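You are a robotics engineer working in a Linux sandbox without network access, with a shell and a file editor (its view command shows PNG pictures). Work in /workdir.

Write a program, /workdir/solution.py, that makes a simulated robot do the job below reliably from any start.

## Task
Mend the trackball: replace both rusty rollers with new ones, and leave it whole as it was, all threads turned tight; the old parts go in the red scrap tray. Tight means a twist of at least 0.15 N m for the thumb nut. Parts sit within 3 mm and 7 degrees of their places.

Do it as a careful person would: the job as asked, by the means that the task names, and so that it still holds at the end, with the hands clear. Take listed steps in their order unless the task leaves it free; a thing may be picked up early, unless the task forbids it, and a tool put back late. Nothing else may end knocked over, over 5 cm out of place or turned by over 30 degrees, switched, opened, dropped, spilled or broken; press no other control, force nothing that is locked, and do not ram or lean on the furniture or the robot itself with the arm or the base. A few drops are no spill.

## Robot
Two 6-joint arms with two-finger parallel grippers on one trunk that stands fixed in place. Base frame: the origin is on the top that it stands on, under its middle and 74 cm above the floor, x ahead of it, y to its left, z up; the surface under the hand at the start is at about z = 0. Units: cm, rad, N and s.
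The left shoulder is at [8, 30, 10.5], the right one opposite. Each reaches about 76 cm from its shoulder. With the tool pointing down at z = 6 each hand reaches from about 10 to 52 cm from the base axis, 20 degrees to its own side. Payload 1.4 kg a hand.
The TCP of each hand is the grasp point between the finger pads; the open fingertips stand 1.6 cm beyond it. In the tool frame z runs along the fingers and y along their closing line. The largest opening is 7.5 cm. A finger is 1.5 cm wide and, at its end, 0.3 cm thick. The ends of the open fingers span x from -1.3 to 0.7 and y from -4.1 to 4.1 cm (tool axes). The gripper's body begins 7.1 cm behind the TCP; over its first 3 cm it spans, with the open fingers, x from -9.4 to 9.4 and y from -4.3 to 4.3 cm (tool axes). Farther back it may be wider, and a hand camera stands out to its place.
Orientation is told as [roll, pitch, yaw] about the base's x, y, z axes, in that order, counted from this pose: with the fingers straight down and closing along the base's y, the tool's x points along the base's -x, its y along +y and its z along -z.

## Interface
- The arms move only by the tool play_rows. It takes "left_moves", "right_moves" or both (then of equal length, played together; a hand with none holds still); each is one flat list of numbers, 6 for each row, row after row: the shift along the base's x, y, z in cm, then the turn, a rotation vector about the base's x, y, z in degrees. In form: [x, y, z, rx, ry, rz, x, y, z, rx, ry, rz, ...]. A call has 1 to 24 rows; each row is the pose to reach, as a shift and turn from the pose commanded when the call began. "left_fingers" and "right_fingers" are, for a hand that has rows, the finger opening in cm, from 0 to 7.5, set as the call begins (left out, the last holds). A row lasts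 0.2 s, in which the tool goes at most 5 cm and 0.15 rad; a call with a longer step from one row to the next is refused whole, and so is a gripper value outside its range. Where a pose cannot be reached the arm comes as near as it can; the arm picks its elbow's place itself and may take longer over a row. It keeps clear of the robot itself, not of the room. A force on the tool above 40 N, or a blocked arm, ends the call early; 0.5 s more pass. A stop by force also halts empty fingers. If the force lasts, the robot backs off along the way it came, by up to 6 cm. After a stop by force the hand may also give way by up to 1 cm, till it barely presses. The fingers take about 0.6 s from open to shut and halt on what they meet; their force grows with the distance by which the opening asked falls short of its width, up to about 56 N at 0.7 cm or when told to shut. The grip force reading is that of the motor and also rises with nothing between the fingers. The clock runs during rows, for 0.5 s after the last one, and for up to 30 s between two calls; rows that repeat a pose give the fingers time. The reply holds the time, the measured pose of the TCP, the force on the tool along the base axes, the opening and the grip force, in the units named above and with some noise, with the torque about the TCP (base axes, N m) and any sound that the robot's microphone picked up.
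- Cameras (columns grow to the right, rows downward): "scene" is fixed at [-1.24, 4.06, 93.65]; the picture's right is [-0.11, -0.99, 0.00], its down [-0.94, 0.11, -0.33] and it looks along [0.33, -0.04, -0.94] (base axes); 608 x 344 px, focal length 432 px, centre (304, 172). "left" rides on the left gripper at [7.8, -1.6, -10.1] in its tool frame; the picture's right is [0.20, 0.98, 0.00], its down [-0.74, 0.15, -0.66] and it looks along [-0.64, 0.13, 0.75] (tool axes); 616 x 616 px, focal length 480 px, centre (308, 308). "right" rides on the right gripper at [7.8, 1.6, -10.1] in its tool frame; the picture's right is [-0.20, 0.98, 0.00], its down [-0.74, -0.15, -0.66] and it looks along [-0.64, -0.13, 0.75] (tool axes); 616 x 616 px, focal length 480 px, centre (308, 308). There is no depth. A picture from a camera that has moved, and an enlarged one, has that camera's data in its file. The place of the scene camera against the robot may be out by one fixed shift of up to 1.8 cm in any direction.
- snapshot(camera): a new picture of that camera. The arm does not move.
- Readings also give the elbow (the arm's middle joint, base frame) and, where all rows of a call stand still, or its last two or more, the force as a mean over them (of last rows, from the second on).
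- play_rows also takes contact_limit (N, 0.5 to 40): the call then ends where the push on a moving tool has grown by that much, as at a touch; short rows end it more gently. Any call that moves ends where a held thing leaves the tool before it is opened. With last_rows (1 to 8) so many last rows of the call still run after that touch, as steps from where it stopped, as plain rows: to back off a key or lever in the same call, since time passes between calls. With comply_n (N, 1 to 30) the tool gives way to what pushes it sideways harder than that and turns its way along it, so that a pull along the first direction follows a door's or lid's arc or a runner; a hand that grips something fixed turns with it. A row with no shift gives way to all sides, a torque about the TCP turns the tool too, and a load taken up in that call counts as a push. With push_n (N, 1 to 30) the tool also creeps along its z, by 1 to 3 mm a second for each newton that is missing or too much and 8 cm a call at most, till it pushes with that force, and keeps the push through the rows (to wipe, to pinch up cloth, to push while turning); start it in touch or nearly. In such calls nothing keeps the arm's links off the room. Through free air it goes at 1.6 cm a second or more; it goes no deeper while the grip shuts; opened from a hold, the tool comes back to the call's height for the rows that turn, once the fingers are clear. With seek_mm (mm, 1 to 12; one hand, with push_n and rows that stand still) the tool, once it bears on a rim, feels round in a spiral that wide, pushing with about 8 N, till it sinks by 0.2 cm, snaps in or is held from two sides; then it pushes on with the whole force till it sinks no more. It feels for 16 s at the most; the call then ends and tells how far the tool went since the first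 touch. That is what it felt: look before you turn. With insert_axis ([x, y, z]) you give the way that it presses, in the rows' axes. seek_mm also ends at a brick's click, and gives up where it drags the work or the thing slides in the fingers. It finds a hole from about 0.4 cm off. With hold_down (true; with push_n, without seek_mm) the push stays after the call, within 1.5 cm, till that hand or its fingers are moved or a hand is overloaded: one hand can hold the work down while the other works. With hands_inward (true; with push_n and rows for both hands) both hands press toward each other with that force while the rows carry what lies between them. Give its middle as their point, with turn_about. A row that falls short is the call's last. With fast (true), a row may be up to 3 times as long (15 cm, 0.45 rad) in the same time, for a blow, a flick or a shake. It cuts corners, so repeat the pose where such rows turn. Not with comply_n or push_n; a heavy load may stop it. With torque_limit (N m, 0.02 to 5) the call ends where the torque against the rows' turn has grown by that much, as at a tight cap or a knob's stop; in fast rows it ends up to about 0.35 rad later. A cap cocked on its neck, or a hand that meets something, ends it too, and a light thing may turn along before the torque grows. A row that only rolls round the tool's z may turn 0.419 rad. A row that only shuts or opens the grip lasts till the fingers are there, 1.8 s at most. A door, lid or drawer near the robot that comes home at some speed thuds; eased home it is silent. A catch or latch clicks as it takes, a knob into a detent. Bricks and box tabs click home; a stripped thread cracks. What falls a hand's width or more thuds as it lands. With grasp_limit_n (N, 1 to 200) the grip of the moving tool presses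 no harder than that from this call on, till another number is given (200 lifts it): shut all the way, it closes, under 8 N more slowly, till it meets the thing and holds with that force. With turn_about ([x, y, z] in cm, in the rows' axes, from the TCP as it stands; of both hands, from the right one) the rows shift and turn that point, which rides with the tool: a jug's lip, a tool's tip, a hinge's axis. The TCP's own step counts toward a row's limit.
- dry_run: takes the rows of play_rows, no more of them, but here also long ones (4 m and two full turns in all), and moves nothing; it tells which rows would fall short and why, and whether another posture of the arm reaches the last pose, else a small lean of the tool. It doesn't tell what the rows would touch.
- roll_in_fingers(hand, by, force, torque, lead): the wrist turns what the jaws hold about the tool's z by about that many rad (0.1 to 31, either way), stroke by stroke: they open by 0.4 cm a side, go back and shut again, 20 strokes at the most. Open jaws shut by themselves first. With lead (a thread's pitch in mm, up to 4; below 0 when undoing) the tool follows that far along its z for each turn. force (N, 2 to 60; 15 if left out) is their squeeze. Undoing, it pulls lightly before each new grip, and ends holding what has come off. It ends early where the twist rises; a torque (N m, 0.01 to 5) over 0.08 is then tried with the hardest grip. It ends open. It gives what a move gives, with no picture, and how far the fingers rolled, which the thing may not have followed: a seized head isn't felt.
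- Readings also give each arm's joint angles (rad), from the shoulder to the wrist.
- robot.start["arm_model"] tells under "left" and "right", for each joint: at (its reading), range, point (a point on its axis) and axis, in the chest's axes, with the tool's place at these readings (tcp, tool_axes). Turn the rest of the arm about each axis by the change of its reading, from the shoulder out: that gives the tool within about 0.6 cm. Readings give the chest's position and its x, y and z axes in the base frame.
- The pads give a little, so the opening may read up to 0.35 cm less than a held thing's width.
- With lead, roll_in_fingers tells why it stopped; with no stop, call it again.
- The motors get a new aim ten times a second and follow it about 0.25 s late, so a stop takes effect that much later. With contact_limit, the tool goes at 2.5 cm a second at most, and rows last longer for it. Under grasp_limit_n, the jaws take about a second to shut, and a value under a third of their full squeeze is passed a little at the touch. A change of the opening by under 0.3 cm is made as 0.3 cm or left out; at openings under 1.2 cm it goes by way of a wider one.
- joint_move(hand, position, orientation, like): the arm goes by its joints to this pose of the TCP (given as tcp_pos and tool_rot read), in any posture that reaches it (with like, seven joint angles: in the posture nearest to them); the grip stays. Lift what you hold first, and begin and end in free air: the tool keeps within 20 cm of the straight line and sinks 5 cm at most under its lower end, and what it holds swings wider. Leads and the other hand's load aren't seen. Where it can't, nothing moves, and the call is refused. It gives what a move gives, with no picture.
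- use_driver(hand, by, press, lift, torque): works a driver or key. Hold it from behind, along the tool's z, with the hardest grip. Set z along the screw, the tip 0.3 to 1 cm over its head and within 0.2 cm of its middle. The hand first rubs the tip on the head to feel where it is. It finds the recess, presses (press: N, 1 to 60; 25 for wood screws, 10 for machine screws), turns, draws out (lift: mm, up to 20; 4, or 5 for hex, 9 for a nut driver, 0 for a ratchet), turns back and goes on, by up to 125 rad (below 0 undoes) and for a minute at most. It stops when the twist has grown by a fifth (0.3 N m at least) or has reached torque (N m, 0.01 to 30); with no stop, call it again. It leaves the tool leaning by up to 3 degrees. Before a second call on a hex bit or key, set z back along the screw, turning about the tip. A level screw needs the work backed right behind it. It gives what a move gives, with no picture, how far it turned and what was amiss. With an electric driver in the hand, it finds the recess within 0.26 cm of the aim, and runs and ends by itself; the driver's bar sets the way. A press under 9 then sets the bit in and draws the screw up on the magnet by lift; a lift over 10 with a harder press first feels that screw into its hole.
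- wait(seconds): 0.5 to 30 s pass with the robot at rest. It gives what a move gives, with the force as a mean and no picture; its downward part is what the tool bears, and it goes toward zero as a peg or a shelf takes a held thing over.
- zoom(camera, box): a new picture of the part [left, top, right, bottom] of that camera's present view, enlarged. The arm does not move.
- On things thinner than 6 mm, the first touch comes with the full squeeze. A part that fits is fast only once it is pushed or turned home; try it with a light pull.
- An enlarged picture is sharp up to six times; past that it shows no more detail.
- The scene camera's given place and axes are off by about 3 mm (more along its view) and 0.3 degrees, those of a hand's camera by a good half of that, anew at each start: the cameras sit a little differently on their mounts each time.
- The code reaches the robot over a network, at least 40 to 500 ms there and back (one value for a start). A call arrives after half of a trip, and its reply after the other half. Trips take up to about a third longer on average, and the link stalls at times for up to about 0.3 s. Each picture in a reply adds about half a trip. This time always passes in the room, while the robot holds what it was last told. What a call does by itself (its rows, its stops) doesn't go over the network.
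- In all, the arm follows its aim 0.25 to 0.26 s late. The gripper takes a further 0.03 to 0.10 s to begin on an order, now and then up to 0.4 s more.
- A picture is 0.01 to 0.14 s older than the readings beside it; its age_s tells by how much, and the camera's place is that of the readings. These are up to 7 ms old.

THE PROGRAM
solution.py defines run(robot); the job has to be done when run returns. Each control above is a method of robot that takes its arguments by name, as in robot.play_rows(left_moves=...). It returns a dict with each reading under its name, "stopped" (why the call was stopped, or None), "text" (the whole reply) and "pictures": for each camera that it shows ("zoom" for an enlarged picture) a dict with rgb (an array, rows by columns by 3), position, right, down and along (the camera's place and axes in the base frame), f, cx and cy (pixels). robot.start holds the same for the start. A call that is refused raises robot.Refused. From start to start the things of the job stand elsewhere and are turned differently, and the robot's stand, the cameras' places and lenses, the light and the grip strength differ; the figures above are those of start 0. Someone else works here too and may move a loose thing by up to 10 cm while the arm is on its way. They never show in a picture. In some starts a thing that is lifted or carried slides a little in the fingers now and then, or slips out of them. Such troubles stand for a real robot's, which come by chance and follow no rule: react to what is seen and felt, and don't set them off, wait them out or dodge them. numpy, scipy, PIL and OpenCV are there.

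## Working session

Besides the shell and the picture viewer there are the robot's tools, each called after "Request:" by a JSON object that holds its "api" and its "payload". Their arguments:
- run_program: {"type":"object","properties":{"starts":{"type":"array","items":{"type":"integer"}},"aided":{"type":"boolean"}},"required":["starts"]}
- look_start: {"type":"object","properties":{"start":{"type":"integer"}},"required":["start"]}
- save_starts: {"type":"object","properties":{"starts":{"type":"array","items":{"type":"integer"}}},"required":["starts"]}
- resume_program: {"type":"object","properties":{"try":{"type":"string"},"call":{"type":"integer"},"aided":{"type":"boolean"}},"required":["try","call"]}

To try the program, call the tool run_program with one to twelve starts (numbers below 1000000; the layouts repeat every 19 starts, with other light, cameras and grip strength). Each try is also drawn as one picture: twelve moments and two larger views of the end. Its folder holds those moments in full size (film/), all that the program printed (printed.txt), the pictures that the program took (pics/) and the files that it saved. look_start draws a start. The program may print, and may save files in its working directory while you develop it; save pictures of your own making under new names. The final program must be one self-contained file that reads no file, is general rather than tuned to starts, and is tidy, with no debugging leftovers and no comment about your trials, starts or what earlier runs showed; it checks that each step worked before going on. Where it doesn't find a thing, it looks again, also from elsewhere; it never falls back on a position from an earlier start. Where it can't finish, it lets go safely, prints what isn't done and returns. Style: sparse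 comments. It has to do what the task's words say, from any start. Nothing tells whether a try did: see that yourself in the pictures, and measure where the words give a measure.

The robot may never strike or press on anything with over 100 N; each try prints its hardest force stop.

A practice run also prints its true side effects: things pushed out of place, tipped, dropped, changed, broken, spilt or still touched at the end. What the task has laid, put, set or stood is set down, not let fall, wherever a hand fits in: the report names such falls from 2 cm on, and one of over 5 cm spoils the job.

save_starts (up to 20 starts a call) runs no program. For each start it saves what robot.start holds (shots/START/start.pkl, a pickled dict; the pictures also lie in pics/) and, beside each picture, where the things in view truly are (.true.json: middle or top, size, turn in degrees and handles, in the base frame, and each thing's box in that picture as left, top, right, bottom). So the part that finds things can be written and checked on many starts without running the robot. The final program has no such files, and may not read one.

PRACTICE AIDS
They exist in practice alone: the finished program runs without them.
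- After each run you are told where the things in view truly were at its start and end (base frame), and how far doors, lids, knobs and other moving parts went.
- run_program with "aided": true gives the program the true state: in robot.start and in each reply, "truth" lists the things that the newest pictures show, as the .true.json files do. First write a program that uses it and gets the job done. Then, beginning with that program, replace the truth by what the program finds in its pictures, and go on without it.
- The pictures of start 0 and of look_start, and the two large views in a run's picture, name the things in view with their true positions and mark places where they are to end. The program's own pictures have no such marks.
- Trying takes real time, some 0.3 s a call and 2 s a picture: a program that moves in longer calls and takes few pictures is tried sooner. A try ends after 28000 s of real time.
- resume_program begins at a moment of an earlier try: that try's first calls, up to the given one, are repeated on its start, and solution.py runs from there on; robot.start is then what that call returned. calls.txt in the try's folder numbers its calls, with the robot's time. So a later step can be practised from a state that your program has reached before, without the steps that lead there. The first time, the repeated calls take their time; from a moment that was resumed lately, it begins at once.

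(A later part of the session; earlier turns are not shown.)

Request:
{"api": "run_program", "payload": {"starts": [311,312,313,314,315,316,317,318,319,326,345], "aided": false}}

```text
start 311: the program ran to its end; ended at 1011 s after 749 calls; force stops 1, the hardest at 40 N; side effects: none; picture: runs/058_start311/film.png
truly, at the start (base frame, cm): new roller middle [18.7, 6.8, 2.4], turned 152.0 degrees; new roller middle [21.2, 14.5, 2.4], turned 106.0 degrees; ball middle [31.3, 7.6, 4.9], turned -90.0 degrees; trackball cover middle [31.3, 7.6, 5.7], turned -90.0 degrees; thumb nut middle [26.3, 12.6, 6.9], turned -90.0 degrees; thumb nut middle [36.3, 2.6, 6.9], turned -90.0 degrees; red scrap tray top [39.8, -15.4, 1.8], turned 90.0 degrees; scrap tray middle [39.8, -15.4, 2.7], turned -90.0 degrees; trackball base middle [31.3, 7.6, 4.2], turned -90.0 degrees; trackball project board middle [31.3, 7.6, 1.6], turned -90.0 degrees; trackball leaflet middle [57.2, 6.4, 13.3], turned -89.0 degrees; monitor plug middle [30.1, 55.3, 0.6], turned -90.0 degrees
truly, at the end (base frame, cm): new roller middle [34.6, 6.8, 3.6], turned -90.0 degrees; new roller middle [30.5, 10.9, 3.6], turned 180.0 degrees; ball middle [31.3, 7.6, 4.9], turned -93.0 degrees; trackball cover middle [31.3, 7.6, 5.7], turned -90.0 degrees; thumb nut middle [36.3, 2.6, 6.9], turned 72.0 degrees; rusty roller middle [39.8, -18.5, 2.9], turned -180.0 degrees; rusty roller middle [39.9, -12.1, 2.9], turned 177.0 degrees; red scrap tray top [39.8, -15.4, 1.8], turned 90.0 degrees; monitor plug middle [30.1, 55.3, 0.6], turned -90.0 degrees; scrap tray middle [39.8, -15.4, 2.7], turned -90.0 degrees; trackball base middle [31.3, 7.6, 4.2], turned -90.0 degrees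; trackball project board middle [31.3, 7.6, 1.6], turned -90.0 degrees
Mishap: the arm was stopped on its way
Mishap: a cover is not where it was
The trackball is mended.

start 312: the program ran to its end; ended at 1220 s after 752 calls; force stops 0; side effects: none; picture: runs/058_start312/film.png
truly, at the start (base frame, cm): new roller middle [18.4, -20.9, 2.4], turned -141.0 degrees; new roller middle [18.3, 6.4, 2.4], turned -130.0 degrees; ball middle [31.3, 7.6, 4.9], turned -90.0 degrees; trackball cover middle [31.3, 7.6, 5.7], turned -90.0 degrees; thumb nut middle [26.3, 12.6, 6.9], turned -90.0 degrees; thumb nut middle [36.3, 2.6, 6.9], turned -90.0 degrees; red scrap tray top [38.0, -13.7, 1.8], turned 101.0 degrees; scrap tray middle [38.0, -13.7, 2.7], turned -79.0 degrees; trackball base middle [31.3, 7.6, 4.2], turned -90.0 degrees; trackball project board middle [31.3, 7.6, 1.6], turned -90.0 degrees; trackball leaflet middle [57.1, 4.4, 13.3], turned -90.0 degrees
truly, at the end (base frame, cm): new roller middle [30.6, 10.9, 3.6], turned -180.0 degrees; new roller middle [34.6, 6.9, 3.6], turned -90.0 degrees; ball middle [31.3, 7.6, 4.9], turned -90.0 degrees; trackball cover middle [31.3, 7.6, 5.7], turned -90.0 degrees; thumb nut middle [36.2, 2.5, 6.9], turned 60.0 degrees; rusty roller middle [38.5, -16.8, 2.9], turned -168.0 degrees; rusty roller middle [37.4, -11.0, 2.8], turned -169.0 degrees; red scrap tray top [38.0, -13.7, 1.8], turned 101.0 degrees; scrap tray middle [38.0, -13.7, 2.7], turned -79.0 degrees; trackball base middle [31.3, 7.6, 4.2], turned -90.0 degrees; trackball project board middle [31.3, 7.6, 1.6], turned -90.0 degrees
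The trackball is mended.

start 313: the program ran to its end; ended at 975 s after 721 calls; force stops 0; side effects: none; picture: runs/058_start313/film.png
truly, at the start (base frame, cm): new roller middle [24.2, -10.1, 2.5], turned -133.0 degrees; new roller middle [17.2, 11.8, 2.2], turned -162.0 degrees; ball middle [31.3, 7.6, 4.9], turned -90.0 degrees; trackball cover middle [31.3, 7.6, 5.7], turned -90.0 degrees; thumb nut middle [26.3, 12.6, 6.9], turned -90.0 degrees; thumb nut middle [36.3, 2.6, 6.9], turned -90.0 degrees; red scrap tray top [39.8, -15.4, 1.8], turned 90.0 degrees; scrap tray middle [39.8, -15.4, 2.7], turned -90.0 degrees; trackball base middle [31.3, 7.6, 4.2], turned -90.0 degrees; trackball project board middle [31.3, 7.6, 1.6], turned -90.0 degrees; trackball leaflet middle [56.3, 7.6, 13.3], turned -90.0 degrees
truly, at the end (base frame, cm): new roller middle [34.7, 6.8, 3.6], turned -90.0 degrees; new roller middle [30.7, 10.9, 3.6], turned 179.0 degrees; ball middle [31.4, 7.6, 4.9], turned -88.0 degrees; trackball cover middle [31.3, 7.6, 5.7], turned -91.0 degrees; thumb nut middle [26.4, 12.6, 6.9], turned 64.0 degrees; thumb nut middle [36.3, 2.5, 6.9], turned 66.0 degrees; rusty roller middle [39.9, -18.4, 2.9], turned 179.0 degrees; rusty roller middle [39.9, -12.5, 2.9], turned 178.0 degrees; red scrap tray top [39.8, -15.4, 1.8], turned 90.0 degrees; scrap tray middle [39.8, -15.4, 2.7], turned -90.0 degrees; trackball base middle [31.3, 7.6, 4.2], turned -90.0 degrees; trackball project board middle [31.3, 7.6, 1.6], turned -90.0 degrees
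Mishap: a cover has moved
The trackball is mended.

start 314: the program ran to its end; ended at 1016 s after 725 calls; force stops 0; side effects: none; picture: runs/058_start314/film.png
truly, at the start (base frame, cm): new roller middle [22.5, 6.1, 2.3], turned -23.0 degrees; new roller middle [16.0, -12.2, 1.1], turned -127.0 degrees; ball middle [36.3, 7.6, 4.9], turned -90.0 degrees; trackball cover middle [36.3, 7.6, 5.7], turned -90.0 degrees; thumb nut middle [31.3, 12.6, 6.9], turned -90.0 degrees; thumb nut middle [41.3, 2.6, 6.9], turned -90.0 degrees; red scrap tray top [44.8, -15.4, 1.8], turned 90.0 degrees; scrap tray middle [44.8, -15.4, 2.7], turned -90.0 degrees; trackball base middle [36.3, 7.6, 4.2], turned -90.0 degrees; trackball project board middle [36.3, 7.6, 1.6], turned -90.0 degrees; monitor plug middle [35.1, 55.3, 0.6], turned -90.0 degrees; trackball leaflet middle [61.3, 7.6, 13.3], turned -90.0 degrees; monitor plug middle [35.1, 59.5, 0.6], turned -90.0 degrees; phono plug middle [34.8, 62.3, 0.6], turned -90.0 degrees
truly, at the end (base frame, cm): new roller middle [35.6, 11.0, 3.6], turned 180.0 degrees; new roller middle [39.6, 7.0, 3.6], turned -90.0 degrees; ball middle [36.3, 7.7, 4.9], turned -42.0 degrees; trackball cover middle [36.3, 7.7, 5.7], turned -90.0 degrees; thumb nut middle [41.2, 2.6, 6.9], turned 32.0 degrees; rusty roller middle [44.7, -18.5, 2.9], turned 180.0 degrees; rusty roller middle [44.9, -12.8, 2.9], turned -180.0 degrees; red scrap tray top [44.8, -15.4, 1.8], turned 90.0 degrees; monitor plug middle [35.1, 55.3, 0.6], turned -90.0 degrees; monitor plug middle [35.1, 59.5, 0.6], turned -90.0 degrees; phono plug middle [34.8, 62.3, 0.6], turned -90.0 degrees; scrap tray middle [44.8, -15.4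, 2.7], turned -90.0 degrees; trackball base middle [36.3, 7.7, 4.2], turned -90.0 degrees; trackball project board middle [36.3, 7.6, 1.6], turned -90.0 degrees
The trackball is mended.

start 315: the program ran to its end; ended at 1066 s after 743 calls; force stops 0; side effects: none; picture: runs/058_start315/film.png
truly, at the start (base frame, cm): new roller middle [30.8, 9.2, 2.4], turned 80.0 degrees; new roller middle [20.1, -15.6, 1.8], turned 132.0 degrees; ball middle [36.3, -2.4, 4.9], turned -90.0 degrees; trackball cover middle [36.3, -2.4, 5.7], turned -90.0 degrees; thumb nut middle [31.3, 2.6, 6.9], turned -90.0 degrees; thumb nut middle [41.3, -7.4, 6.9], turned -90.0 degrees; red scrap tray top [44.8, -25.4, 1.8], turned 90.0 degrees; scrap tray middle [44.8, -25.4, 2.7], turned -90.0 degrees; monitor plug middle [35.1, 45.3, 0.6], turned -90.0 degrees; monitor plug middle [35.1, 49.5, 0.6], turned -90.0 degrees; patch lead middle [25.5, 47.5, 0.3]; phono plug middle [34.8, 52.3, 0.6], turned -90.0 degrees; trackball base middle [36.3, -2.4, 4.2], turned -90.0 degrees; phono plug middle [34.8, 56.5, 0.6], turned -90.0 degrees; trackball project board middle [36.3, -2.4, 1.6], turned -90.0 degrees; patch lead middle [25.5, 54.4, 0.3]
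truly, at the end (base frame, cm): ball middle [36.4, -2.4, 4.9], turned -86.0 degrees; trackball cover middle [36.4, -2.5, 5.7], turned -90.0 degrees; thumb nut middle [31.4, 2.6, 6.9], turned 82.0 degrees; thumb nut middle [41.4, -7.4, 6.9], turned 78.0 degrees; rusty roller middle [44.9, -28.5, 2.9], turned -180.0 degrees; rusty roller middle [44.7, -22.9, 2.9], turned -179.0 degrees; red scrap tray top [44.8, -25.4, 1.8], turned 90.0 degrees; patch lead middle [25.5, 47.5, 0.3]; monitor plug middle [35.1, 45.3, 0.6], turned -90.0 degrees; monitor plug middle [35.1, 49.5, 0.6], turned -90.0 degrees; patch lead middle [25.5, 54.4, 0.3]; phono plug middle [34.8, 52.3, 0.6], turned -90.0 degrees; phono plug middle [34.8, 56.5, 0.6], turned -90.0 degrees; scrap tray middle [44.8, -25.4, 2.7], turned -90.0 degrees; trackball base middle [36.4, -2.4, 4.2], turned -90.0 degrees; trackball project board middle [36.3, -2.4, 1.6], turned -90.0 degrees
Mishap: the arm was stopped on its way
The trackball is mended.

start 316: the program ran to its end; ended at 1035 s after 741 calls; force stops 0; side effects: none; picture: runs/058_start316/film.png
truly, at the start (base frame, cm): new roller middle [20.1, -13.6, 1.8], turned -136.0 degrees; new roller middle [30.4, -27.1, 2.4], turned 155.0 degrees; ball middle [36.3, 2.6, 4.9], turned -90.0 degrees; trackball cover middle [36.3, 2.6, 5.7], turned -90.0 degrees; thumb nut middle [31.3, 7.6, 6.9], turned -90.0 degrees; thumb nut middle [41.3, -2.4, 6.9], turned -90.0 degrees; red scrap tray top [42.1, -15.5, 1.8], turned -80.0 degrees; scrap tray middle [42.1, -15.5, 2.7], turned 100.0 degrees; trackball base middle [36.3, 2.6, 4.2], turned -90.0 degrees; trackball project board middle [36.3, 2.6, 1.6], turned -90.0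 degrees; trackball leaflet middle [61.3, 2.6, 13.3], turned -90.0 degrees
truly, at the end (base frame, cm): ball middle [36.4, 2.6, 4.9], turned -46.0 degrees; trackball cover middle [36.4, 2.6, 5.7], turned -90.0 degrees; thumb nut middle [31.4, 7.6, 6.9], turned 60.0 degrees; thumb nut middle [41.3, -2.4, 6.9], turned 96.0 degrees; rusty roller middle [42.7, -18.8, 2.9], turned -169.0 degrees; rusty roller middle [41.4, -12.2, 2.9], turned -173.0 degrees; red scrap tray top [42.1, -15.5, 1.8], turned -80.0 degrees; scrap tray middle [42.1, -15.5, 2.7], turned 100.0 degrees; trackball base middle [36.3, 2.6, 4.2], turned -90.0 degrees; trackball project board middle [36.3, 2.6, 1.6], turned -90.0 degrees
The trackball is mended.

start 317: the program crashed; ended at 364 s after 244 calls; force stops 0; side effects: none; picture: runs/058_start317/film.png
truly, at the start (base frame, cm): new roller middle [19.4, -7.4, 1.7], turned -138.0 degrees; new roller middle [24.2, -17.9, 2.4], turned -14.0 degrees; ball middle [36.3, 7.6, 4.9], turned -90.0 degrees; trackball cover middle [36.3, 7.6, 5.7], turned -90.0 degrees; thumb nut middle [31.3, 12.6, 6.9], turned -90.0 degrees; thumb nut middle [41.3, 2.6, 6.9], turned -90.0 degrees; red scrap tray top [44.8, -15.4, 1.8], turned 90.0 degrees; scrap tray middle [44.8, -15.4, 2.7], turned -90.0 degrees; trackball base middle [36.3, 7.6, 4.2], turned -90.0 degrees; trackball project board middle [36.3, 7.6, 1.6], turned -90.0 degrees; trackball leaflet middle [61.3, 7.6, 13.3], turned -90.0 degrees; monitor plug middle [35.1, 59.5, 0.6], turned -90.0 degrees; patch lead middle [25.5, 57.5, 0.3]; phono plug middle [34.8, 62.3, 0.6], turned -90.0 degrees; phono plug middle [34.8, 66.5, 0.6], turned -90.0 degrees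; patch lead middle [25.5, 64.4, 0.3]
truly, at the end (base frame, cm): new roller middle [19.3, -7.4, 1.7], turned -137.0 degrees; ball middle [45.3, 21.6, 4.7], turned -60.0 degrees; trackball cover middle [34.3, 23.7, 3.1], turned -90.0 degrees; thumb nut middle [24.2, 13.7, 2.0], turned 143.0 degrees; rusty roller middle [39.6, 6.9, 3.6], turned -91.0 degrees; rusty roller middle [35.6, 10.8, 3.6], turned 180.0 degrees; red scrap tray top [44.8, -15.4, 1.8], turned 90.0 degrees; trackball base middle [36.3, 7.6, 4.2], turned -90.0 degrees; trackball project board middle [36.3, 7.6, 1.6], turned -90.0 degrees; trackball leaflet middle [61.3, 7.6, 13.3], turned -90.0 degrees; patch lead middle [25.5, 57.5, 0.3]; scrap tray middle [44.8, -15.4, 2.7], turned -90.0 degrees; patch lead middle [25.5, 64.4, 0.3]; phono plug middle [34.8, 66.5, 0.6], turned -90.0 degrees
Traceback (most recent call last):
  File "solution.py", line 1903, in run
    while steps and job.attempt(*steps[0][1:]):
                    ~~~~~~~~~~~^^^^^^^^^^^^^^^
  File "solution.py", line 1856, in attempt
    step(*things)
    ~~~~^^^^^^^^^
  File "solution.py", line 1586, in scrap
    self.hold(roller, self.tray_spots(roller))
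    ~~~~~~~~~^^^^^^^^^^^^^^^^^^^^^^^^^^^^^^^^^
  File "solution.py", line 1559, in hold
    self.take(thing, places, ways)
    ~~~~~~~~~^^^^^^^^^^^^^^^^^^^^^
  File "solution.py", line 1491, in take
    self.locate(thing, thing.seated and not thing.at(BALL_REST))
    ~~~~~~~~~~~^^^^^^^^^^^^^^^^^^^^^^^^^^^^^^^^^^^^^^^^^^^^^^^^^
  File "solution.py", line 1334, in locate
    view = self.look(thing, needed)
  File "solution.py", line 1182, in look
    view, case = arm.look(), self.case(but)
                 ~~~~~~~~^^
  File "solution.py", line 970, in look
    self.moved_to(self.invert(view.pose @ inv(self.stated_mount), self.q, self.read))
    ~~~~~~~~~~~~~^^^^^^^^^^^^^^^^^^^^^^^^^^^^^^^^^^^^^^^^^^^^^^^^^^^^^^^^^^^^^^^^^^^^
  File "solution.py", line 860, in moved_to
    keep[6:12] = np.exp(-norm((q - self.q) * (1, 1, 1, 1, 1, 0.3)) / 0.25)
                               ~~^~~~~~~~
TypeError: unsupported operand type(s) for -: 'NoneType' and 'float'

start 318: the program ran to its end; ended at 1030 s after 765 calls; force stops 0; side effects: none; picture: runs/058_start318/film.png
truly, at the start (base frame, cm): new roller middle [22.1, -14.0, 2.4], turned -101.0 degrees; new roller middle [31.3, -8.2, 2.4], turned 51.0 degrees; ball middle [36.3, 7.6, 4.9], turned -90.0 degrees; trackball cover middle [36.3, 7.6, 5.7], turned -90.0 degrees; thumb nut middle [31.3, 12.6, 6.9], turned -90.0 degrees; thumb nut middle [41.3, 2.6, 6.9], turned -90.0 degrees; red scrap tray top [44.8, -15.4, 1.8], turned 90.0 degrees; scrap tray middle [44.8, -15.4, 2.7], turned -90.0 degrees; trackball base middle [36.3, 7.6, 4.2], turned -90.0 degrees; trackball project board middle [36.3, 7.6, 1.6], turned -90.0 degrees; monitor plug middle [35.1, 55.3, 0.6], turned -90.0 degrees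; monitor plug middle [35.1, 59.5, 0.6], turned -90.0 degrees; trackball leaflet middle [62.1, 5.2, 13.3], turned -89.0 degrees; patch lead middle [25.5, 57.5, 0.3]; phono plug middle [34.8, 62.3, 0.6], turned -90.0 degrees; phono plug middle [34.8, 66.5, 0.6], turned -90.0 degrees
truly, at the end (base frame, cm): new roller middle [39.6, 6.8, 3.6], turned -90.0 degrees; ball middle [36.3, 7.6, 4.9], turned -170.0 degrees; trackball cover middle [36.2, 7.5, 5.7], turned -90.0 degrees; thumb nut middle [31.3, 12.6, 6.9], turned 67.0 degrees; thumb nut middle [41.3, 2.5, 6.9], turned -68.0 degrees; rusty roller middle [44.6, -18.3, 2.9], turned 179.0 degrees; rusty roller middle [44.8, -13.1, 2.9], turned -177.0 degrees; red scrap tray top [44.8, -15.4, 1.8], turned 90.0 degrees; patch lead middle [25.5, 57.5, 0.3]; phono plug middle [34.8, 62.3, 0.6], turned -90.0 degrees; patch lead middle [25.5, 64.4, 0.3]; scrap tray middle [44.8, -15.4, 2.7], turned -90.0 degrees; phono plug middle [34.8, 66.5, 0.6], turned -90.0 degrees; trackball base middle [36.3, 7.5, 4.2], turned -90.0 degrees; trackball project board middle [36.3, 7.6, 1.6], turned -90.0 degrees
The trackball is mended.

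start 319: the program ran to its end; ended at 934 s after 699 calls; force stops 0; side effects: none; picture: runs/058_start319/film.png
truly, at the start (base frame, cm): new roller middle [32.9, 18.6, 2.4], turned -33.0 degrees; new roller middle [11.6, 8.2, 1.1], turned -146.0 degrees; ball middle [31.3, 7.6, 4.9], turned -90.0 degrees; trackball cover middle [31.3, 7.6, 5.7], turned -90.0 degrees; thumb nut middle [26.3, 12.6, 6.9], turned -90.0 degrees; thumb nut middle [36.3, 2.6, 6.9], turned -90.0 degrees; red scrap tray top [39.8, -15.4, 1.8], turned 90.0 degrees; scrap tray middle [39.8, -15.4, 2.7], turned -90.0 degrees; trackball base middle [31.3, 7.6, 4.2], turned -90.0 degrees; trackball project board middle [31.3, 7.6, 1.6], turned -90.0 degrees; trackball leaflet middle [56.9, 8.9, 13.3], turned -90.0 degrees; patch lead middle [20.5, 57.5, 0.3]; phono plug middle [29.8, 66.5, 0.6], turned -90.0 degrees; patch lead middle [20.5, 64.4, 0.3]
truly, at the end (base frame, cm): new roller middle [30.6, 11.0, 3.6], turned 180.0 degrees; new roller middle [34.6, 6.9, 3.6], turned -90.0 degrees; ball middle [31.3, 7.7, 4.9], turned -89.0 degrees; trackball cover middle [31.3, 7.7, 5.7], turned -90.0 degrees; thumb nut middle [26.3, 12.6, 6.9], turned 76.0 degrees; thumb nut middle [36.3, 2.6, 6.9], turned 74.0 degrees; rusty roller middle [39.7, -18.5, 2.9], turned 180.0 degrees; rusty roller middle [39.8, -12.2, 2.9], turned 177.0 degrees; red scrap tray top [39.8, -15.4, 1.8], turned 90.0 degrees; patch lead middle [20.5, 57.5, 0.3]; monitor plug middle [30.1, 59.5, 0.6], turned -90.0 degrees; scrap tray middle [39.8, -15.4, 2.7], turned -90.0 degrees; phono plug middle [29.8, 62.3, 0.6], turned -90.0 degrees; trackball base middle [31.3, 7.6, 4.2],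 turned -90.0 degrees; trackball project board middle [31.3, 7.6, 1.6], turned -90.0 degrees; trackball leaflet middle [56.9, 8.9, 13.3], turned -90.0 degrees
The trackball is mended.

start 326: the program ran to its end; ended at 1037 s after 746 calls; force stops 0; side effects: none; picture: runs/058_start326/film.png
truly, at the start (base frame, cm): new roller middle [23.8, 1.6, 2.4], turned 78.0 degrees; new roller middle [25.5, -26.7, 2.4], turned -58.0 degrees; ball middle [36.3, 2.6, 4.9], turned -90.0 degrees; trackball cover middle [36.3, 2.6, 5.7], turned -90.0 degrees; thumb nut middle [31.3, 7.6, 6.9], turned -90.0 degrees; thumb nut middle [41.3, -2.4, 6.9], turned -90.0 degrees; red scrap tray top [44.8, -20.4, 1.8], turned 90.0 degrees; scrap tray middle [44.8, -20.4, 2.7], turned -90.0 degrees; trackball base middle [36.3, 2.6, 4.2], turned -90.0 degrees; trackball project board middle [36.3, 2.6, 1.6], turned -90.0 degrees; trackball leaflet middle [62.4, 3.5, 13.3], turned -91.0 degrees
truly, at the end (base frame, cm): new roller middle [35.6, 5.9, 3.6], turned 180.0 degrees; ball middle [36.3, 2.6, 4.9], turned -94.0 degrees; trackball cover middle [36.2, 2.5, 5.7], turned -90.0 degrees; thumb nut middle [31.3, 7.6, 6.9], turned 59.0 degrees; thumb nut middle [41.2, -2.5, 6.9], turned -100.0 degrees; rusty roller middle [44.6, -23.4, 2.9], turned 179.0 degrees; rusty roller middle [44.8, -17.5, 2.9], turned -179.0 degrees; red scrap tray top [44.8, -20.4, 1.8], turned 90.0 degrees; scrap tray middle [44.8, -20.4, 2.7], turned -90.0 degrees; trackball base middle [36.3, 2.6, 4.2], turned -90.0 degrees; trackball project board middle [36.3, 2.6, 1.6], turned -90.0 degrees
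Mishap: the arm was stopped on its way
The trackball is mended.

start 345: the program ran to its end; ended at 989 s after 722 calls; force stops 0; side effects: none; picture: runs/058_start345/film.png
truly, at the start (base frame, cm): new roller middle [23.8, 1.6, 2.4], turned 78.0 degrees; new roller middle [25.5, -26.7, 2.4], turned -58.0 degrees; ball middle [36.3, 2.6, 4.9], turned -90.0 degrees; trackball cover middle [36.3, 2.6, 5.7], turned -90.0 degrees; thumb nut middle [31.3, 7.6, 6.9], turned -90.0 degrees; thumb nut middle [41.3, -2.4, 6.9], turned -90.0 degrees; red scrap tray top [44.8, -20.4, 1.8], turned 90.0 degrees; scrap tray middle [44.8, -20.4, 2.7], turned -90.0 degrees; trackball base middle [36.3, 2.6, 4.2], turned -90.0 degrees; trackball project board middle [36.3, 2.6, 1.6], turned -90.0 degrees; trackball leaflet middle [62.4, 3.5, 13.3], turned -91.0 degrees
truly, at the end (base frame, cm): new roller middle [35.5, 5.9, 3.6], turned 180.0 degrees; ball middle [36.3, 2.6, 4.9], turned -85.0 degrees; trackball cover middle [36.2, 2.6, 5.7], turned -90.0 degrees; thumb nut middle [31.3, 7.6, 6.9], turned 78.0 degrees; thumb nut middle [41.2, -2.4, 6.9], turned -37.0 degrees; rusty roller middle [44.7, -23.4, 2.9], turned 180.0 degrees; rusty roller middle [44.7, -17.9, 2.9], turned -178.0 degrees; red scrap tray top [44.8, -20.4, 1.8], turned 90.0 degrees; scrap tray middle [44.8, -20.4, 2.7], turned -90.0 degrees; trackball base middle [36.2, 2.6, 4.2], turned -90.0 degrees; trackball project board middle [36.3, 2.6, 1.6], turned -90.0 degrees
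The trackball is mended.
```

```bash
cd /workdir && ls && ls src && wc -l src/*.py && cat build.sh && grep -n "invert" -r src
```

```text
__pycache__
aims.py
aims2.py
aims3.py
build.sh
drv.sh
dv.py
e1.py
e2.py
e3.py
e4.py
ed.py
exp.py
harness.py
job.py
lg.py
mont.py
obs_tiles.pkl
old
pics
runs
shots
show.py
solution.py
src
start0
sv.py
t1.py
t10.py
t11.py
t12.py
t13.py
t14.py
t15.py
t16.py
t17.py
t18.py
t19.py
t2.py
t20.py
t21.py
t22.py
t23.py
t24.py
t25.py
t26.py
t27.py
t28.py
t29.py
t3.py
t30.py
t31.py
t32.py
t33.py
t34.py
t4.py
t5.py
t6.py
t7.py
t8.py
t9.py
turns.py
v
a_geom.py
b_models.py
c_view.py
d_arm.py
e_bench.py
f_job.py
  213 src/a_geom.py
  206 src/b_models.py
  280 src/c_view.py
  327 src/d_arm.py
  345 src/e_bench.py
  537 src/f_job.py
 1908 total
#!/bin/bash
cd /workdir; cat src/*.py > job.py
src/d_arm.py:44:        self.q = self.invert(read_tool(robot.start, hand), self.zero, self.read)
src/d_arm.py:100:    def invert(goal, q, model):
src/d_arm.py:118:        q = self.invert(goal, q, self.true)
src/d_arm.py:156:        self.moved_to(self.invert(read_tool(reply, self.hand), self.aim, self.read))
src/d_arm.py:213:            found = self.invert(nudge(M, np.r_[0, 0, 0, -lean * across]), q, self.true)
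src/d_arm.py:271:        self.moved_to(self.invert(view.pose @ inv(self.stated_mount), self.q, self.read))
src/f_job.py:324:            path.append(arm.invert(pose @ inv(held), path[-1], arm.true))
```

```bash
cd /workdir && cat -n src/d_arm.py
```

```text
     1	
     2	
     3	# ---------------------------------------------------------------- arms
     4	
     5	JOINTS = [0, 1, 3, 4, 5, 6]
     6	FRICTION = np.array([4.0, 10.0, 6.0, 4.5, 5.0, 4.5]) * 1e-3
     7	BENT = 0.35
     8	PARKED = {"left": (25, 40, 10), "right": (25, -33, 10)}
     9	PLAY = np.array([2.0, 4.0, 3.0, 3.0, 3.0, 3.0]) * 1e-3
    10	
    11	
    12	def read_tool(reply, hand):
    13	    return frame(reply[hand + "_tcp_pos"], Rotation.from_euler("xyz", reply[hand + "_tool_rot"]).as_matrix() @ DOWN)
    14	
    15	
    16	def lever(r):
    17	    """Turns a shift and turn about one point into those about a point r from it."""
    18	    A = np.eye(6)
    19	    A[:3, 3:] = np.cross(np.eye(3), r).T
    20	    return A
    21	
    22	
    23	def blend(a, b, step=0.12):
    24	    n = int(np.abs((b - a) * (1.4, 1.4, 1.2, 1, 1, 0.9)).max() / step) + 1
    25	    return [a + (b - a) * (k + 1) / n for k in range(n)]
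    26	
    27	
    28	def root(covariance):
    29	    value, axes = np.linalg.eigh(covariance)
    30	    return axes * np.sqrt(np.maximum(value, 1e-12))
    31	
    32	
    33	class Arm:
    34	    """One arm, commanded in the trackball's frame. A filter learns from pictures how its readings err."""
    35	
    36	    def __init__(self, robot, hand, pair):
    37	        self.robot, self.hand, self.pair, self.reply = robot, hand, pair, robot.start
    38	        model, chest = robot.start["arm_model"][hand], robot.start
    39	        body = frame(chest["chest position"], np.array(chest["chest axes"]).T)
    40	        self.zero, self.range = np.array(model["at"])[JOINTS], np.array(model["range"])[JOINTS]
    41	        self.points = apply(body, model["point"])[JOINTS]
    42	        self.axes = unit(np.array(model["axis"])[JOINTS] @ body[:3, :3].T)
    43	        self.home = body @ frame(model["tcp"], Rotation.from_matrix(np.array(model["tool_axes"]).T).as_matrix())
    44	        self.q = self.invert(read_tool(robot.start, hand), self.zero, self.read)
    45	        self.aim = self.q.copy()
    46	        self.lag = np.array([-FRICTION, FRICTION])
    47	        self.stated_mount = inv(read_tool(robot.start, hand)) @ View(robot.start["pictures"][hand]).pose
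    48	        self.mount, self.base, self.calibrated = self.stated_mount, np.eye(4), False
    49	        # errors: lasting joint offsets, passing ones, the stand's place, the camera's mount, the case's play
    50	        self.error = np.zeros(27)
    51	        self.doubt = np.diag(np.r_[0.025, 0.025, 0.03, 0.04, 0.05, 0.05, PLAY,
    52	                                   2.0, 2.0, 0.2, 0.003, 0.003, 0.05, [0.06] * 3, [0.003] * 3, 0.04, 0.04, 0.004] ** 2)
    53	        self.parked = self.above(frame(PARKED[hand], pointing(0)), 5)
    54	
    55	    @property
    56	    def width(self):
    57	        return self.reply[self.hand + "_width"]
    58	
    59	    @property
    60	    def stand(self):
    61	        return nudge(self.base, self.error[12:18])
    62	
    63	    @property
    64	    def shoulder(self):
    65	        return apply(self.stand, self.points[0])
    66	
    67	    def chain(self, q):
    68	        M, axes, points = np.eye(4), [], []
    69	        for axis, point, angle in zip(self.axes, self.points, q - self.zero):
    70	            axes.append(M[:3, :3] @ axis), points.append(apply(M, point))
    71	            R = turn(axis * angle)
    72	            M = M @ frame(point - R @ point, R)
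    73	        return M @ self.home, axes, points
    74	
    75	    def joints(self, q):
    76	        return apply(self.stand, self.chain(q)[2])
    77	
    78	    def elbow_room(self, q):
    79	        return WALL[0].distance(self.joints(q)[2:3])[0] - 5.5
    80	
    81	    def read(self, q):
    82	        """The tool's pose as the motors tell it, and its Jacobian."""
    83	        M, axes, points = self.chain(q)
    84	        return M, np.vstack([np.cross(axes, M[:3, 3] - points).T, np.transpose(axes)])
    85	
    86	    def true(self, q):
    87	        M, J = self.read(q + self.error[:6] + self.error[6:12])
    88	        B = self.stand
    89	        return B @ M, np.vstack([B[:3, :3] @ J[:3], B[:3, :3] @ J[3:]])
    90	
    91	    @property
    92	    def tool(self):
    93	        return self.true(self.q)[0]
    94	
    95	    @property
    96	    def lens(self):
    97	        return nudge(self.mount, self.error[18:24])
    98	
    99	    @staticmethod
   100	    def invert(goal, q, model):
   101	        weight = np.array([1, 1, 1, 20, 20, 20])
   102	        for _ in range(30):
   103	            M, J = model(q)
   104	            e, J = gap(goal, M) * weight, J * weight[:, None]
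   105	            if norm(e) < 2e-3:
   106	                return q
   107	            step = np.linalg.solve(J.T @ J + 0.3 * np.eye(6), J.T @ e)
   108	            q = q + step * min(1, 0.4 / np.abs(step).max())
   109	        return None
   110	
   111	    def solve(self, goal, margin=0.025):
   112	        """Joint angles that bring the tool to the goal, or None."""
   113	        B = inv(self.stand) @ goal
   114	        out = heading(B[:3, 3] - self.points[0])
   115	        q = self.zero.copy()
   116	        q[0] += out * self.axes[0, 2]
   117	        q[5] += wrap(heading(B[:3, 1]) - np.pi / 2 - out) * self.axes[5, 2]
   118	        q = self.invert(goal, q, self.true)
   119	        if q is None or self.elbow_room(q) < 2.5 or self.bend(q) < BENT:
   120	            return None
   121	        return q if np.all(self.limited(q, margin) == q) else None
   122	
   123	    def misread(self, q):
   124	        """By how much the real angles exceed the readings, which err in the tool's lean far more than in its place."""
   125	        offsets = self.error[:6]
   126	        shift = self.home[:3, 3] - self.chain(self.zero + np.r_[0, 0, 0, offsets[3:]])[0][:3, 3]
   127	        return offsets + np.linalg.lstsq(self.read(q + offsets)[1], np.r_[shift, 0, 0, 0], rcond=1e-4)[0]
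   128	
   129	    def bend(self, q):
   130	        return q[2] + min(self.misread(q)[2] + 0.06, 0)
   131	
   132	    def limited(self, q, margin):
   133	        """The nearest angles that keep off the joints' stops, both as read and really."""
   134	        off = self.misread(q)
   135	        off -= np.clip(off, -0.035, 0.035)
   136	        low, high = self.range.T
   137	        return np.clip(q, low + margin - np.minimum(off, 0), high - margin - np.maximum(off, 0))
   138	
   139	    def outward(self, point):
   140	        return heading(np.asarray(point[:2]) - self.shoulder[:2])
   141	
   142	    def yaw_at(self, place):
   143	        """The way the hand faces, counted within half a turn of the way to a place."""
   144	        out = self.outward(place[:3, 3])
   145	        return out + wrap(facing(self.tool) - out)
   146	
   147	    def upright(self, point, yaw):
   148	        """The tool's pose at a point, leant outward little more than the wrist needs, or None."""
   149	        for lean in range(4, 41, 2):
   150	            M = frame(point, pointing(yaw, rad(lean), self.outward(point)))
   151	            if self.solve(M, 0.08) is not None:
   152	                return M
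   153	
   154	    def note(self, reply):
   155	        self.reply = reply
   156	        self.moved_to(self.invert(read_tool(reply, self.hand), self.aim, self.read))
   157	        return reply
   158	
   159	    def moved_to(self, q):
   160	        keep = np.ones(27)
   161	        keep[6:12] = np.exp(-norm((q - self.q) * (1, 1, 1, 1, 1, 0.3)) / 0.25)
   162	        self.error *= keep
   163	        self.doubt *= np.outer(keep, keep)
   164	        self.doubt[6:12, 6:12] += np.diag(PLAY ** 2 * (1 - keep[6:12] ** 2))
   165	        self.q = q
   166	
   167	    def send(self, aims, opening=None, **options):
   168	        """Plays joint aims as rows, split where a step is too long."""
   169	        poses, last, stride = [], self.aim, 3 if options.get("fast") else 1
   170	        for aim in aims:
   171	            d = gap(self.read(aim)[0], self.read(last)[0])
   172	            n = int(max(norm(d[:3]) / 4.8, norm(d[3:]) / 0.147) / stride) + 1
   173	            poses += [last + (aim - last) * (k + 1) / n for k in range(n)]
   174	            last = aim
   175	        if opening is not None:
   176	            options[self.hand + "_fingers"] = float(np.clip(opening, 0, 7.5))
   177	        for k in range(0, len(poses), 24):
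   178	            origin = self.read(self.aim)[0]
   179	            rows = np.array([gap(self.read(q)[0], origin) for q in poses[k:k + 24]])
   180	            rows[:, 3:] = np.degrees(rows[:, 3:])
   181	            reply = self.robot.play_rows(**{self.hand + "_moves": rows.ravel().tolist()}, **options)
   182	            self.aim = poses[k:k + 24][-1]
   183	            self.note(reply)
   184	            if reply["stopped"] or "out of reach" in reply["text"]:
   185	                # a stop takes both hands' commands back to where they are
   186	                for arm in self.pair if reply["stopped"] else [self]:
   187	                    arm.note(reply)
   188	                    arm.aim = arm.q.copy()
   189	                return False
   190	        return True
   191	
   192	    def ahead(self, way):
   193	        return np.where(way > 0, self.lag[1], np.where(way < 0, self.lag[0], self.lag.mean(0)))
   194	
   195	    def follow(self, path, learn=True, **options):
   196	        """Leads the joints along a path, with each aim ahead by what friction takes."""
   197	        steps = np.diff([self.q] + list(path), axis=0)
   198	        aims, way = [], np.zeros(6)
   199	        for q, step in zip(path, steps):
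   200	            way = np.where(np.abs(step) > 3e-4, np.sign(step), way)
   201	            aims.append(q + self.ahead(way))
   202	        done = self.send(aims, **options)
   203	        if done and learn:
   204	            for j in np.flatnonzero(np.abs(steps.sum(0)) > 0.015):
   205	                side = int(way[j] > 0)
   206	                self.lag[side, j] += 0.3 * np.clip(self.aim[j] - self.q[j] - self.lag[side, j], -0.006, 0.006)
   207	        return done
   208	
   209	    def leant(self, M, q, margin):
   210	        """Angles near q that bring the tool to a pose, leant outward as far as the arm needs it."""
   211	        across, lean = flat(0, 0, 0, self.outward(M[:3, 3]))[:3, 1], 0.0
   212	        while lean < 1.2:
   213	            found = self.invert(nudge(M, np.r_[0, 0, 0, -lean * across]), q, self.true)
   214	            if found is None or self.bend(found) < min(BENT, self.bend(q) - 0.01):
   215	                lean += 0.04
   216	                continue
   217	            allowed = self.limited(found, margin)
   218	            if found[3] - allowed[3] < 0.003:
   219	                return allowed
   220	            lean += 0.4 * (found[3] - allowed[3])
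   221	        raise Mishap("a place is out of the arm's reach")
   222	
   223	    def line(self, goal, step=2.0):
   224	        start = self.tool
   225	        d = gap(goal, start)
   226	        n = int(max(norm(d[:3]) / step, norm(d[3:]) / 0.13)) + 1
   227	        path = [self.q]
   228	        for k in range(n):
   229	            path.append(self.leant(nudge(start, d * (k + 1) / n), path[-1], 0.012))
   230	        return path[1:]
   231	
   232	    def slide(self, goal, step=2.0, **options):
   233	        return self.follow(self.line(goal, step), **options)
   234	
   235	    def lifted(self, q, height):
   236	        """The same posture with the tool at least so high."""
   237	        M = self.true(q)[0]
   238	        return self.leant(raised(M, max(height - M[2, 3], 0)), q, 0.02)
   239	
   240	    def above(self, goal, height):
   241	        q = self.solve(goal, 0.0)
   242	        if q is None:
   243	            raise Mishap("a place is out of the arm's reach")
   244	        return self.lifted(q, goal[2, 3] + height)
   245	
   246	    def settle(self, goal, within=0.04, tries=10):
   247	        """Trims the tool's place, mostly with the wrist, whose friction leaves the finest steps."""
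   248	        goal, push = self.true(self.leant(goal, self.q, 0.012))[0], np.zeros(6)
   249	        for count in range(tries):
   250	            M, J = self.true(self.q)
   251	            e = gap(goal, M)
   252	            if norm(e[:3] * (1, 1, 0.3)) < within + 0.001 * count ** 2 and norm(e[3:]) < 0.02 or norm(e[:3]) > 1.2:
   253	                break
   254	            weight = np.array([1, 1, 0.3, 2, 2, 2])
   255	            free = np.ones(6, bool)
   256	            for _ in range(2):
   257	                step = np.zeros(6)
   258	                step[free] = np.linalg.lstsq(J[:, free] * weight[:, None], e * weight, rcond=None)[0]
   259	                free &= np.abs(step) > (0.003, 0.005, 0.004, 0, 0, 0.005)
   260	            way = np.sign(step) * (np.abs(step) > 8e-4)
   261	            push = np.clip(np.where(way == np.sign(push), push + 0.7 * step, 1e-6 * way), -0.025, 0.025)
   262	            self.send([self.limited(self.q + step + push + self.ahead(way), 0.004)])
   263	        return gap(goal, self.tool)
   264	
   265	    def grip(self, opening, force=200):
   266	        self.send([self.q + self.lag.mean(0)] * 2, opening, grasp_limit_n=force)
   267	        return self.width
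   268	
   269	    def look(self):
   270	        view = View(self.robot.snapshot(camera=self.hand)["pictures"][self.hand])
   271	        self.moved_to(self.invert(view.pose @ inv(self.stated_mount), self.q, self.read))
   272	        view.pose = self.lens
   273	        view.free[int(0.78 * view.size[1]):] = 0
   274	        for side in (-1, 1):
   275	            P = finger_points(self.width, side)
   276	            heel = np.array([(0.7, 2.3, -5), (0.7, 0, -5), (-5.5, 0, -5), (0.7, 2.3, -7), (0.7, 0, -7), (-5.5, 0, -7)])
   277	            heel = (heel + (0, self.width / 2, 0)) * (1, side, 1)
   278	            view.block(P[[0, 1, 3, 4, 5, 6, 7, 8]])
   279	            view.block(np.vstack([P[[1, 2, 4, 7]], heel]))
   280	        view.pose = self.tool @ self.lens
   281	        return view
   282	
   283	    def find_mount(self, picture):
   284	        """Measures where the camera sits, from the open fingers in its picture."""
   285	        view = View(picture)
   286	        view.pose = self.stated_mount
   287	        fit = Fit([view], fingers(self.width), np.eye(4), np.r_[[0.2] * 3, [0.002] * 3]).search()
   288	        self.mount = inv(fit.pose) @ self.stated_mount
   289	
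   290	    def allow(self, shift, angle, play=False):
   291	        """Allows that the board may have been pushed so far, or the case within its play on the board."""
   292	        H = np.zeros((27, 3))
   293	        H[[12, 13, 17, 24, 25, 26], [0, 1, 2] * 2] = np.outer((1, play), (shift, shift, angle)).ravel()
   294	        H[12:14, 2] = np.cross(Z * angle, self.base[:3, 3])[:2]
   295	        self.doubt += H @ H.T
   296	
   297	    def sensitivity(self, on_board):
   298	        """How landmarks seem to shift and turn about their origin with each of the errors."""
   299	        M, J = self.true(self.q)
   300	        eye = (M @ self.lens)[:3, 3]
   301	        J = lever(-M[:3, 3]) @ J
   302	        return np.c_[-J, -J, -lever(-self.base[:3, 3]), -lever(-eye) @ np.kron(np.eye(2), M[:3, :3]),
   303	                     np.eye(6)[:, [0, 1, 5]] * on_board]
   304	
   305	    def sight(self, view, shape, on_board, least=0.35):
   306	        """Fits landmarks in the view and corrects the arm and the view by them. None if they aren't seen."""
   307	        H, guess = self.sensitivity(on_board), flat(*self.error[24:26], 0, self.error[26]) if on_board else HERE
   308	        expected = H @ self.doubt @ H.T
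   309	        loose = expected + np.diag(np.r_[[0.05] * 3, [0.002] * 3] ** 2)
   310	        fit = Fit([view], shape, guess, root(loose))
   311	        if len(view.edges(shape, guess)) < 40:
   312	            return None
   313	        if norm(loose[:3, :3]) < 0.3 ** 2:
   314	            fit.refine()
   315	        if fit.quality < 0.5:
   316	            fit = Fit([view], shape, guess, root(2 * loose)).search()
   317	        if fit.quality < least or fit.count < 40:
   318	            return None
   319	        prior = inv(fit.slack @ fit.slack.T)
   320	        learnt = inv(fit.covariance) - prior
   321	        noise = inv(learnt + 1e-3 * prior)
   322	        seen = noise @ inv(fit.covariance) @ gap(fit.pose, guess)
   323	        gain = self.doubt @ H.T @ inv(expected + noise)
   324	        self.error += gain @ seen
   325	        self.doubt = (np.eye(27) - gain @ H) @ self.doubt
   326	        view.pose = self.tool @ self.lens
   327	        return fit
```

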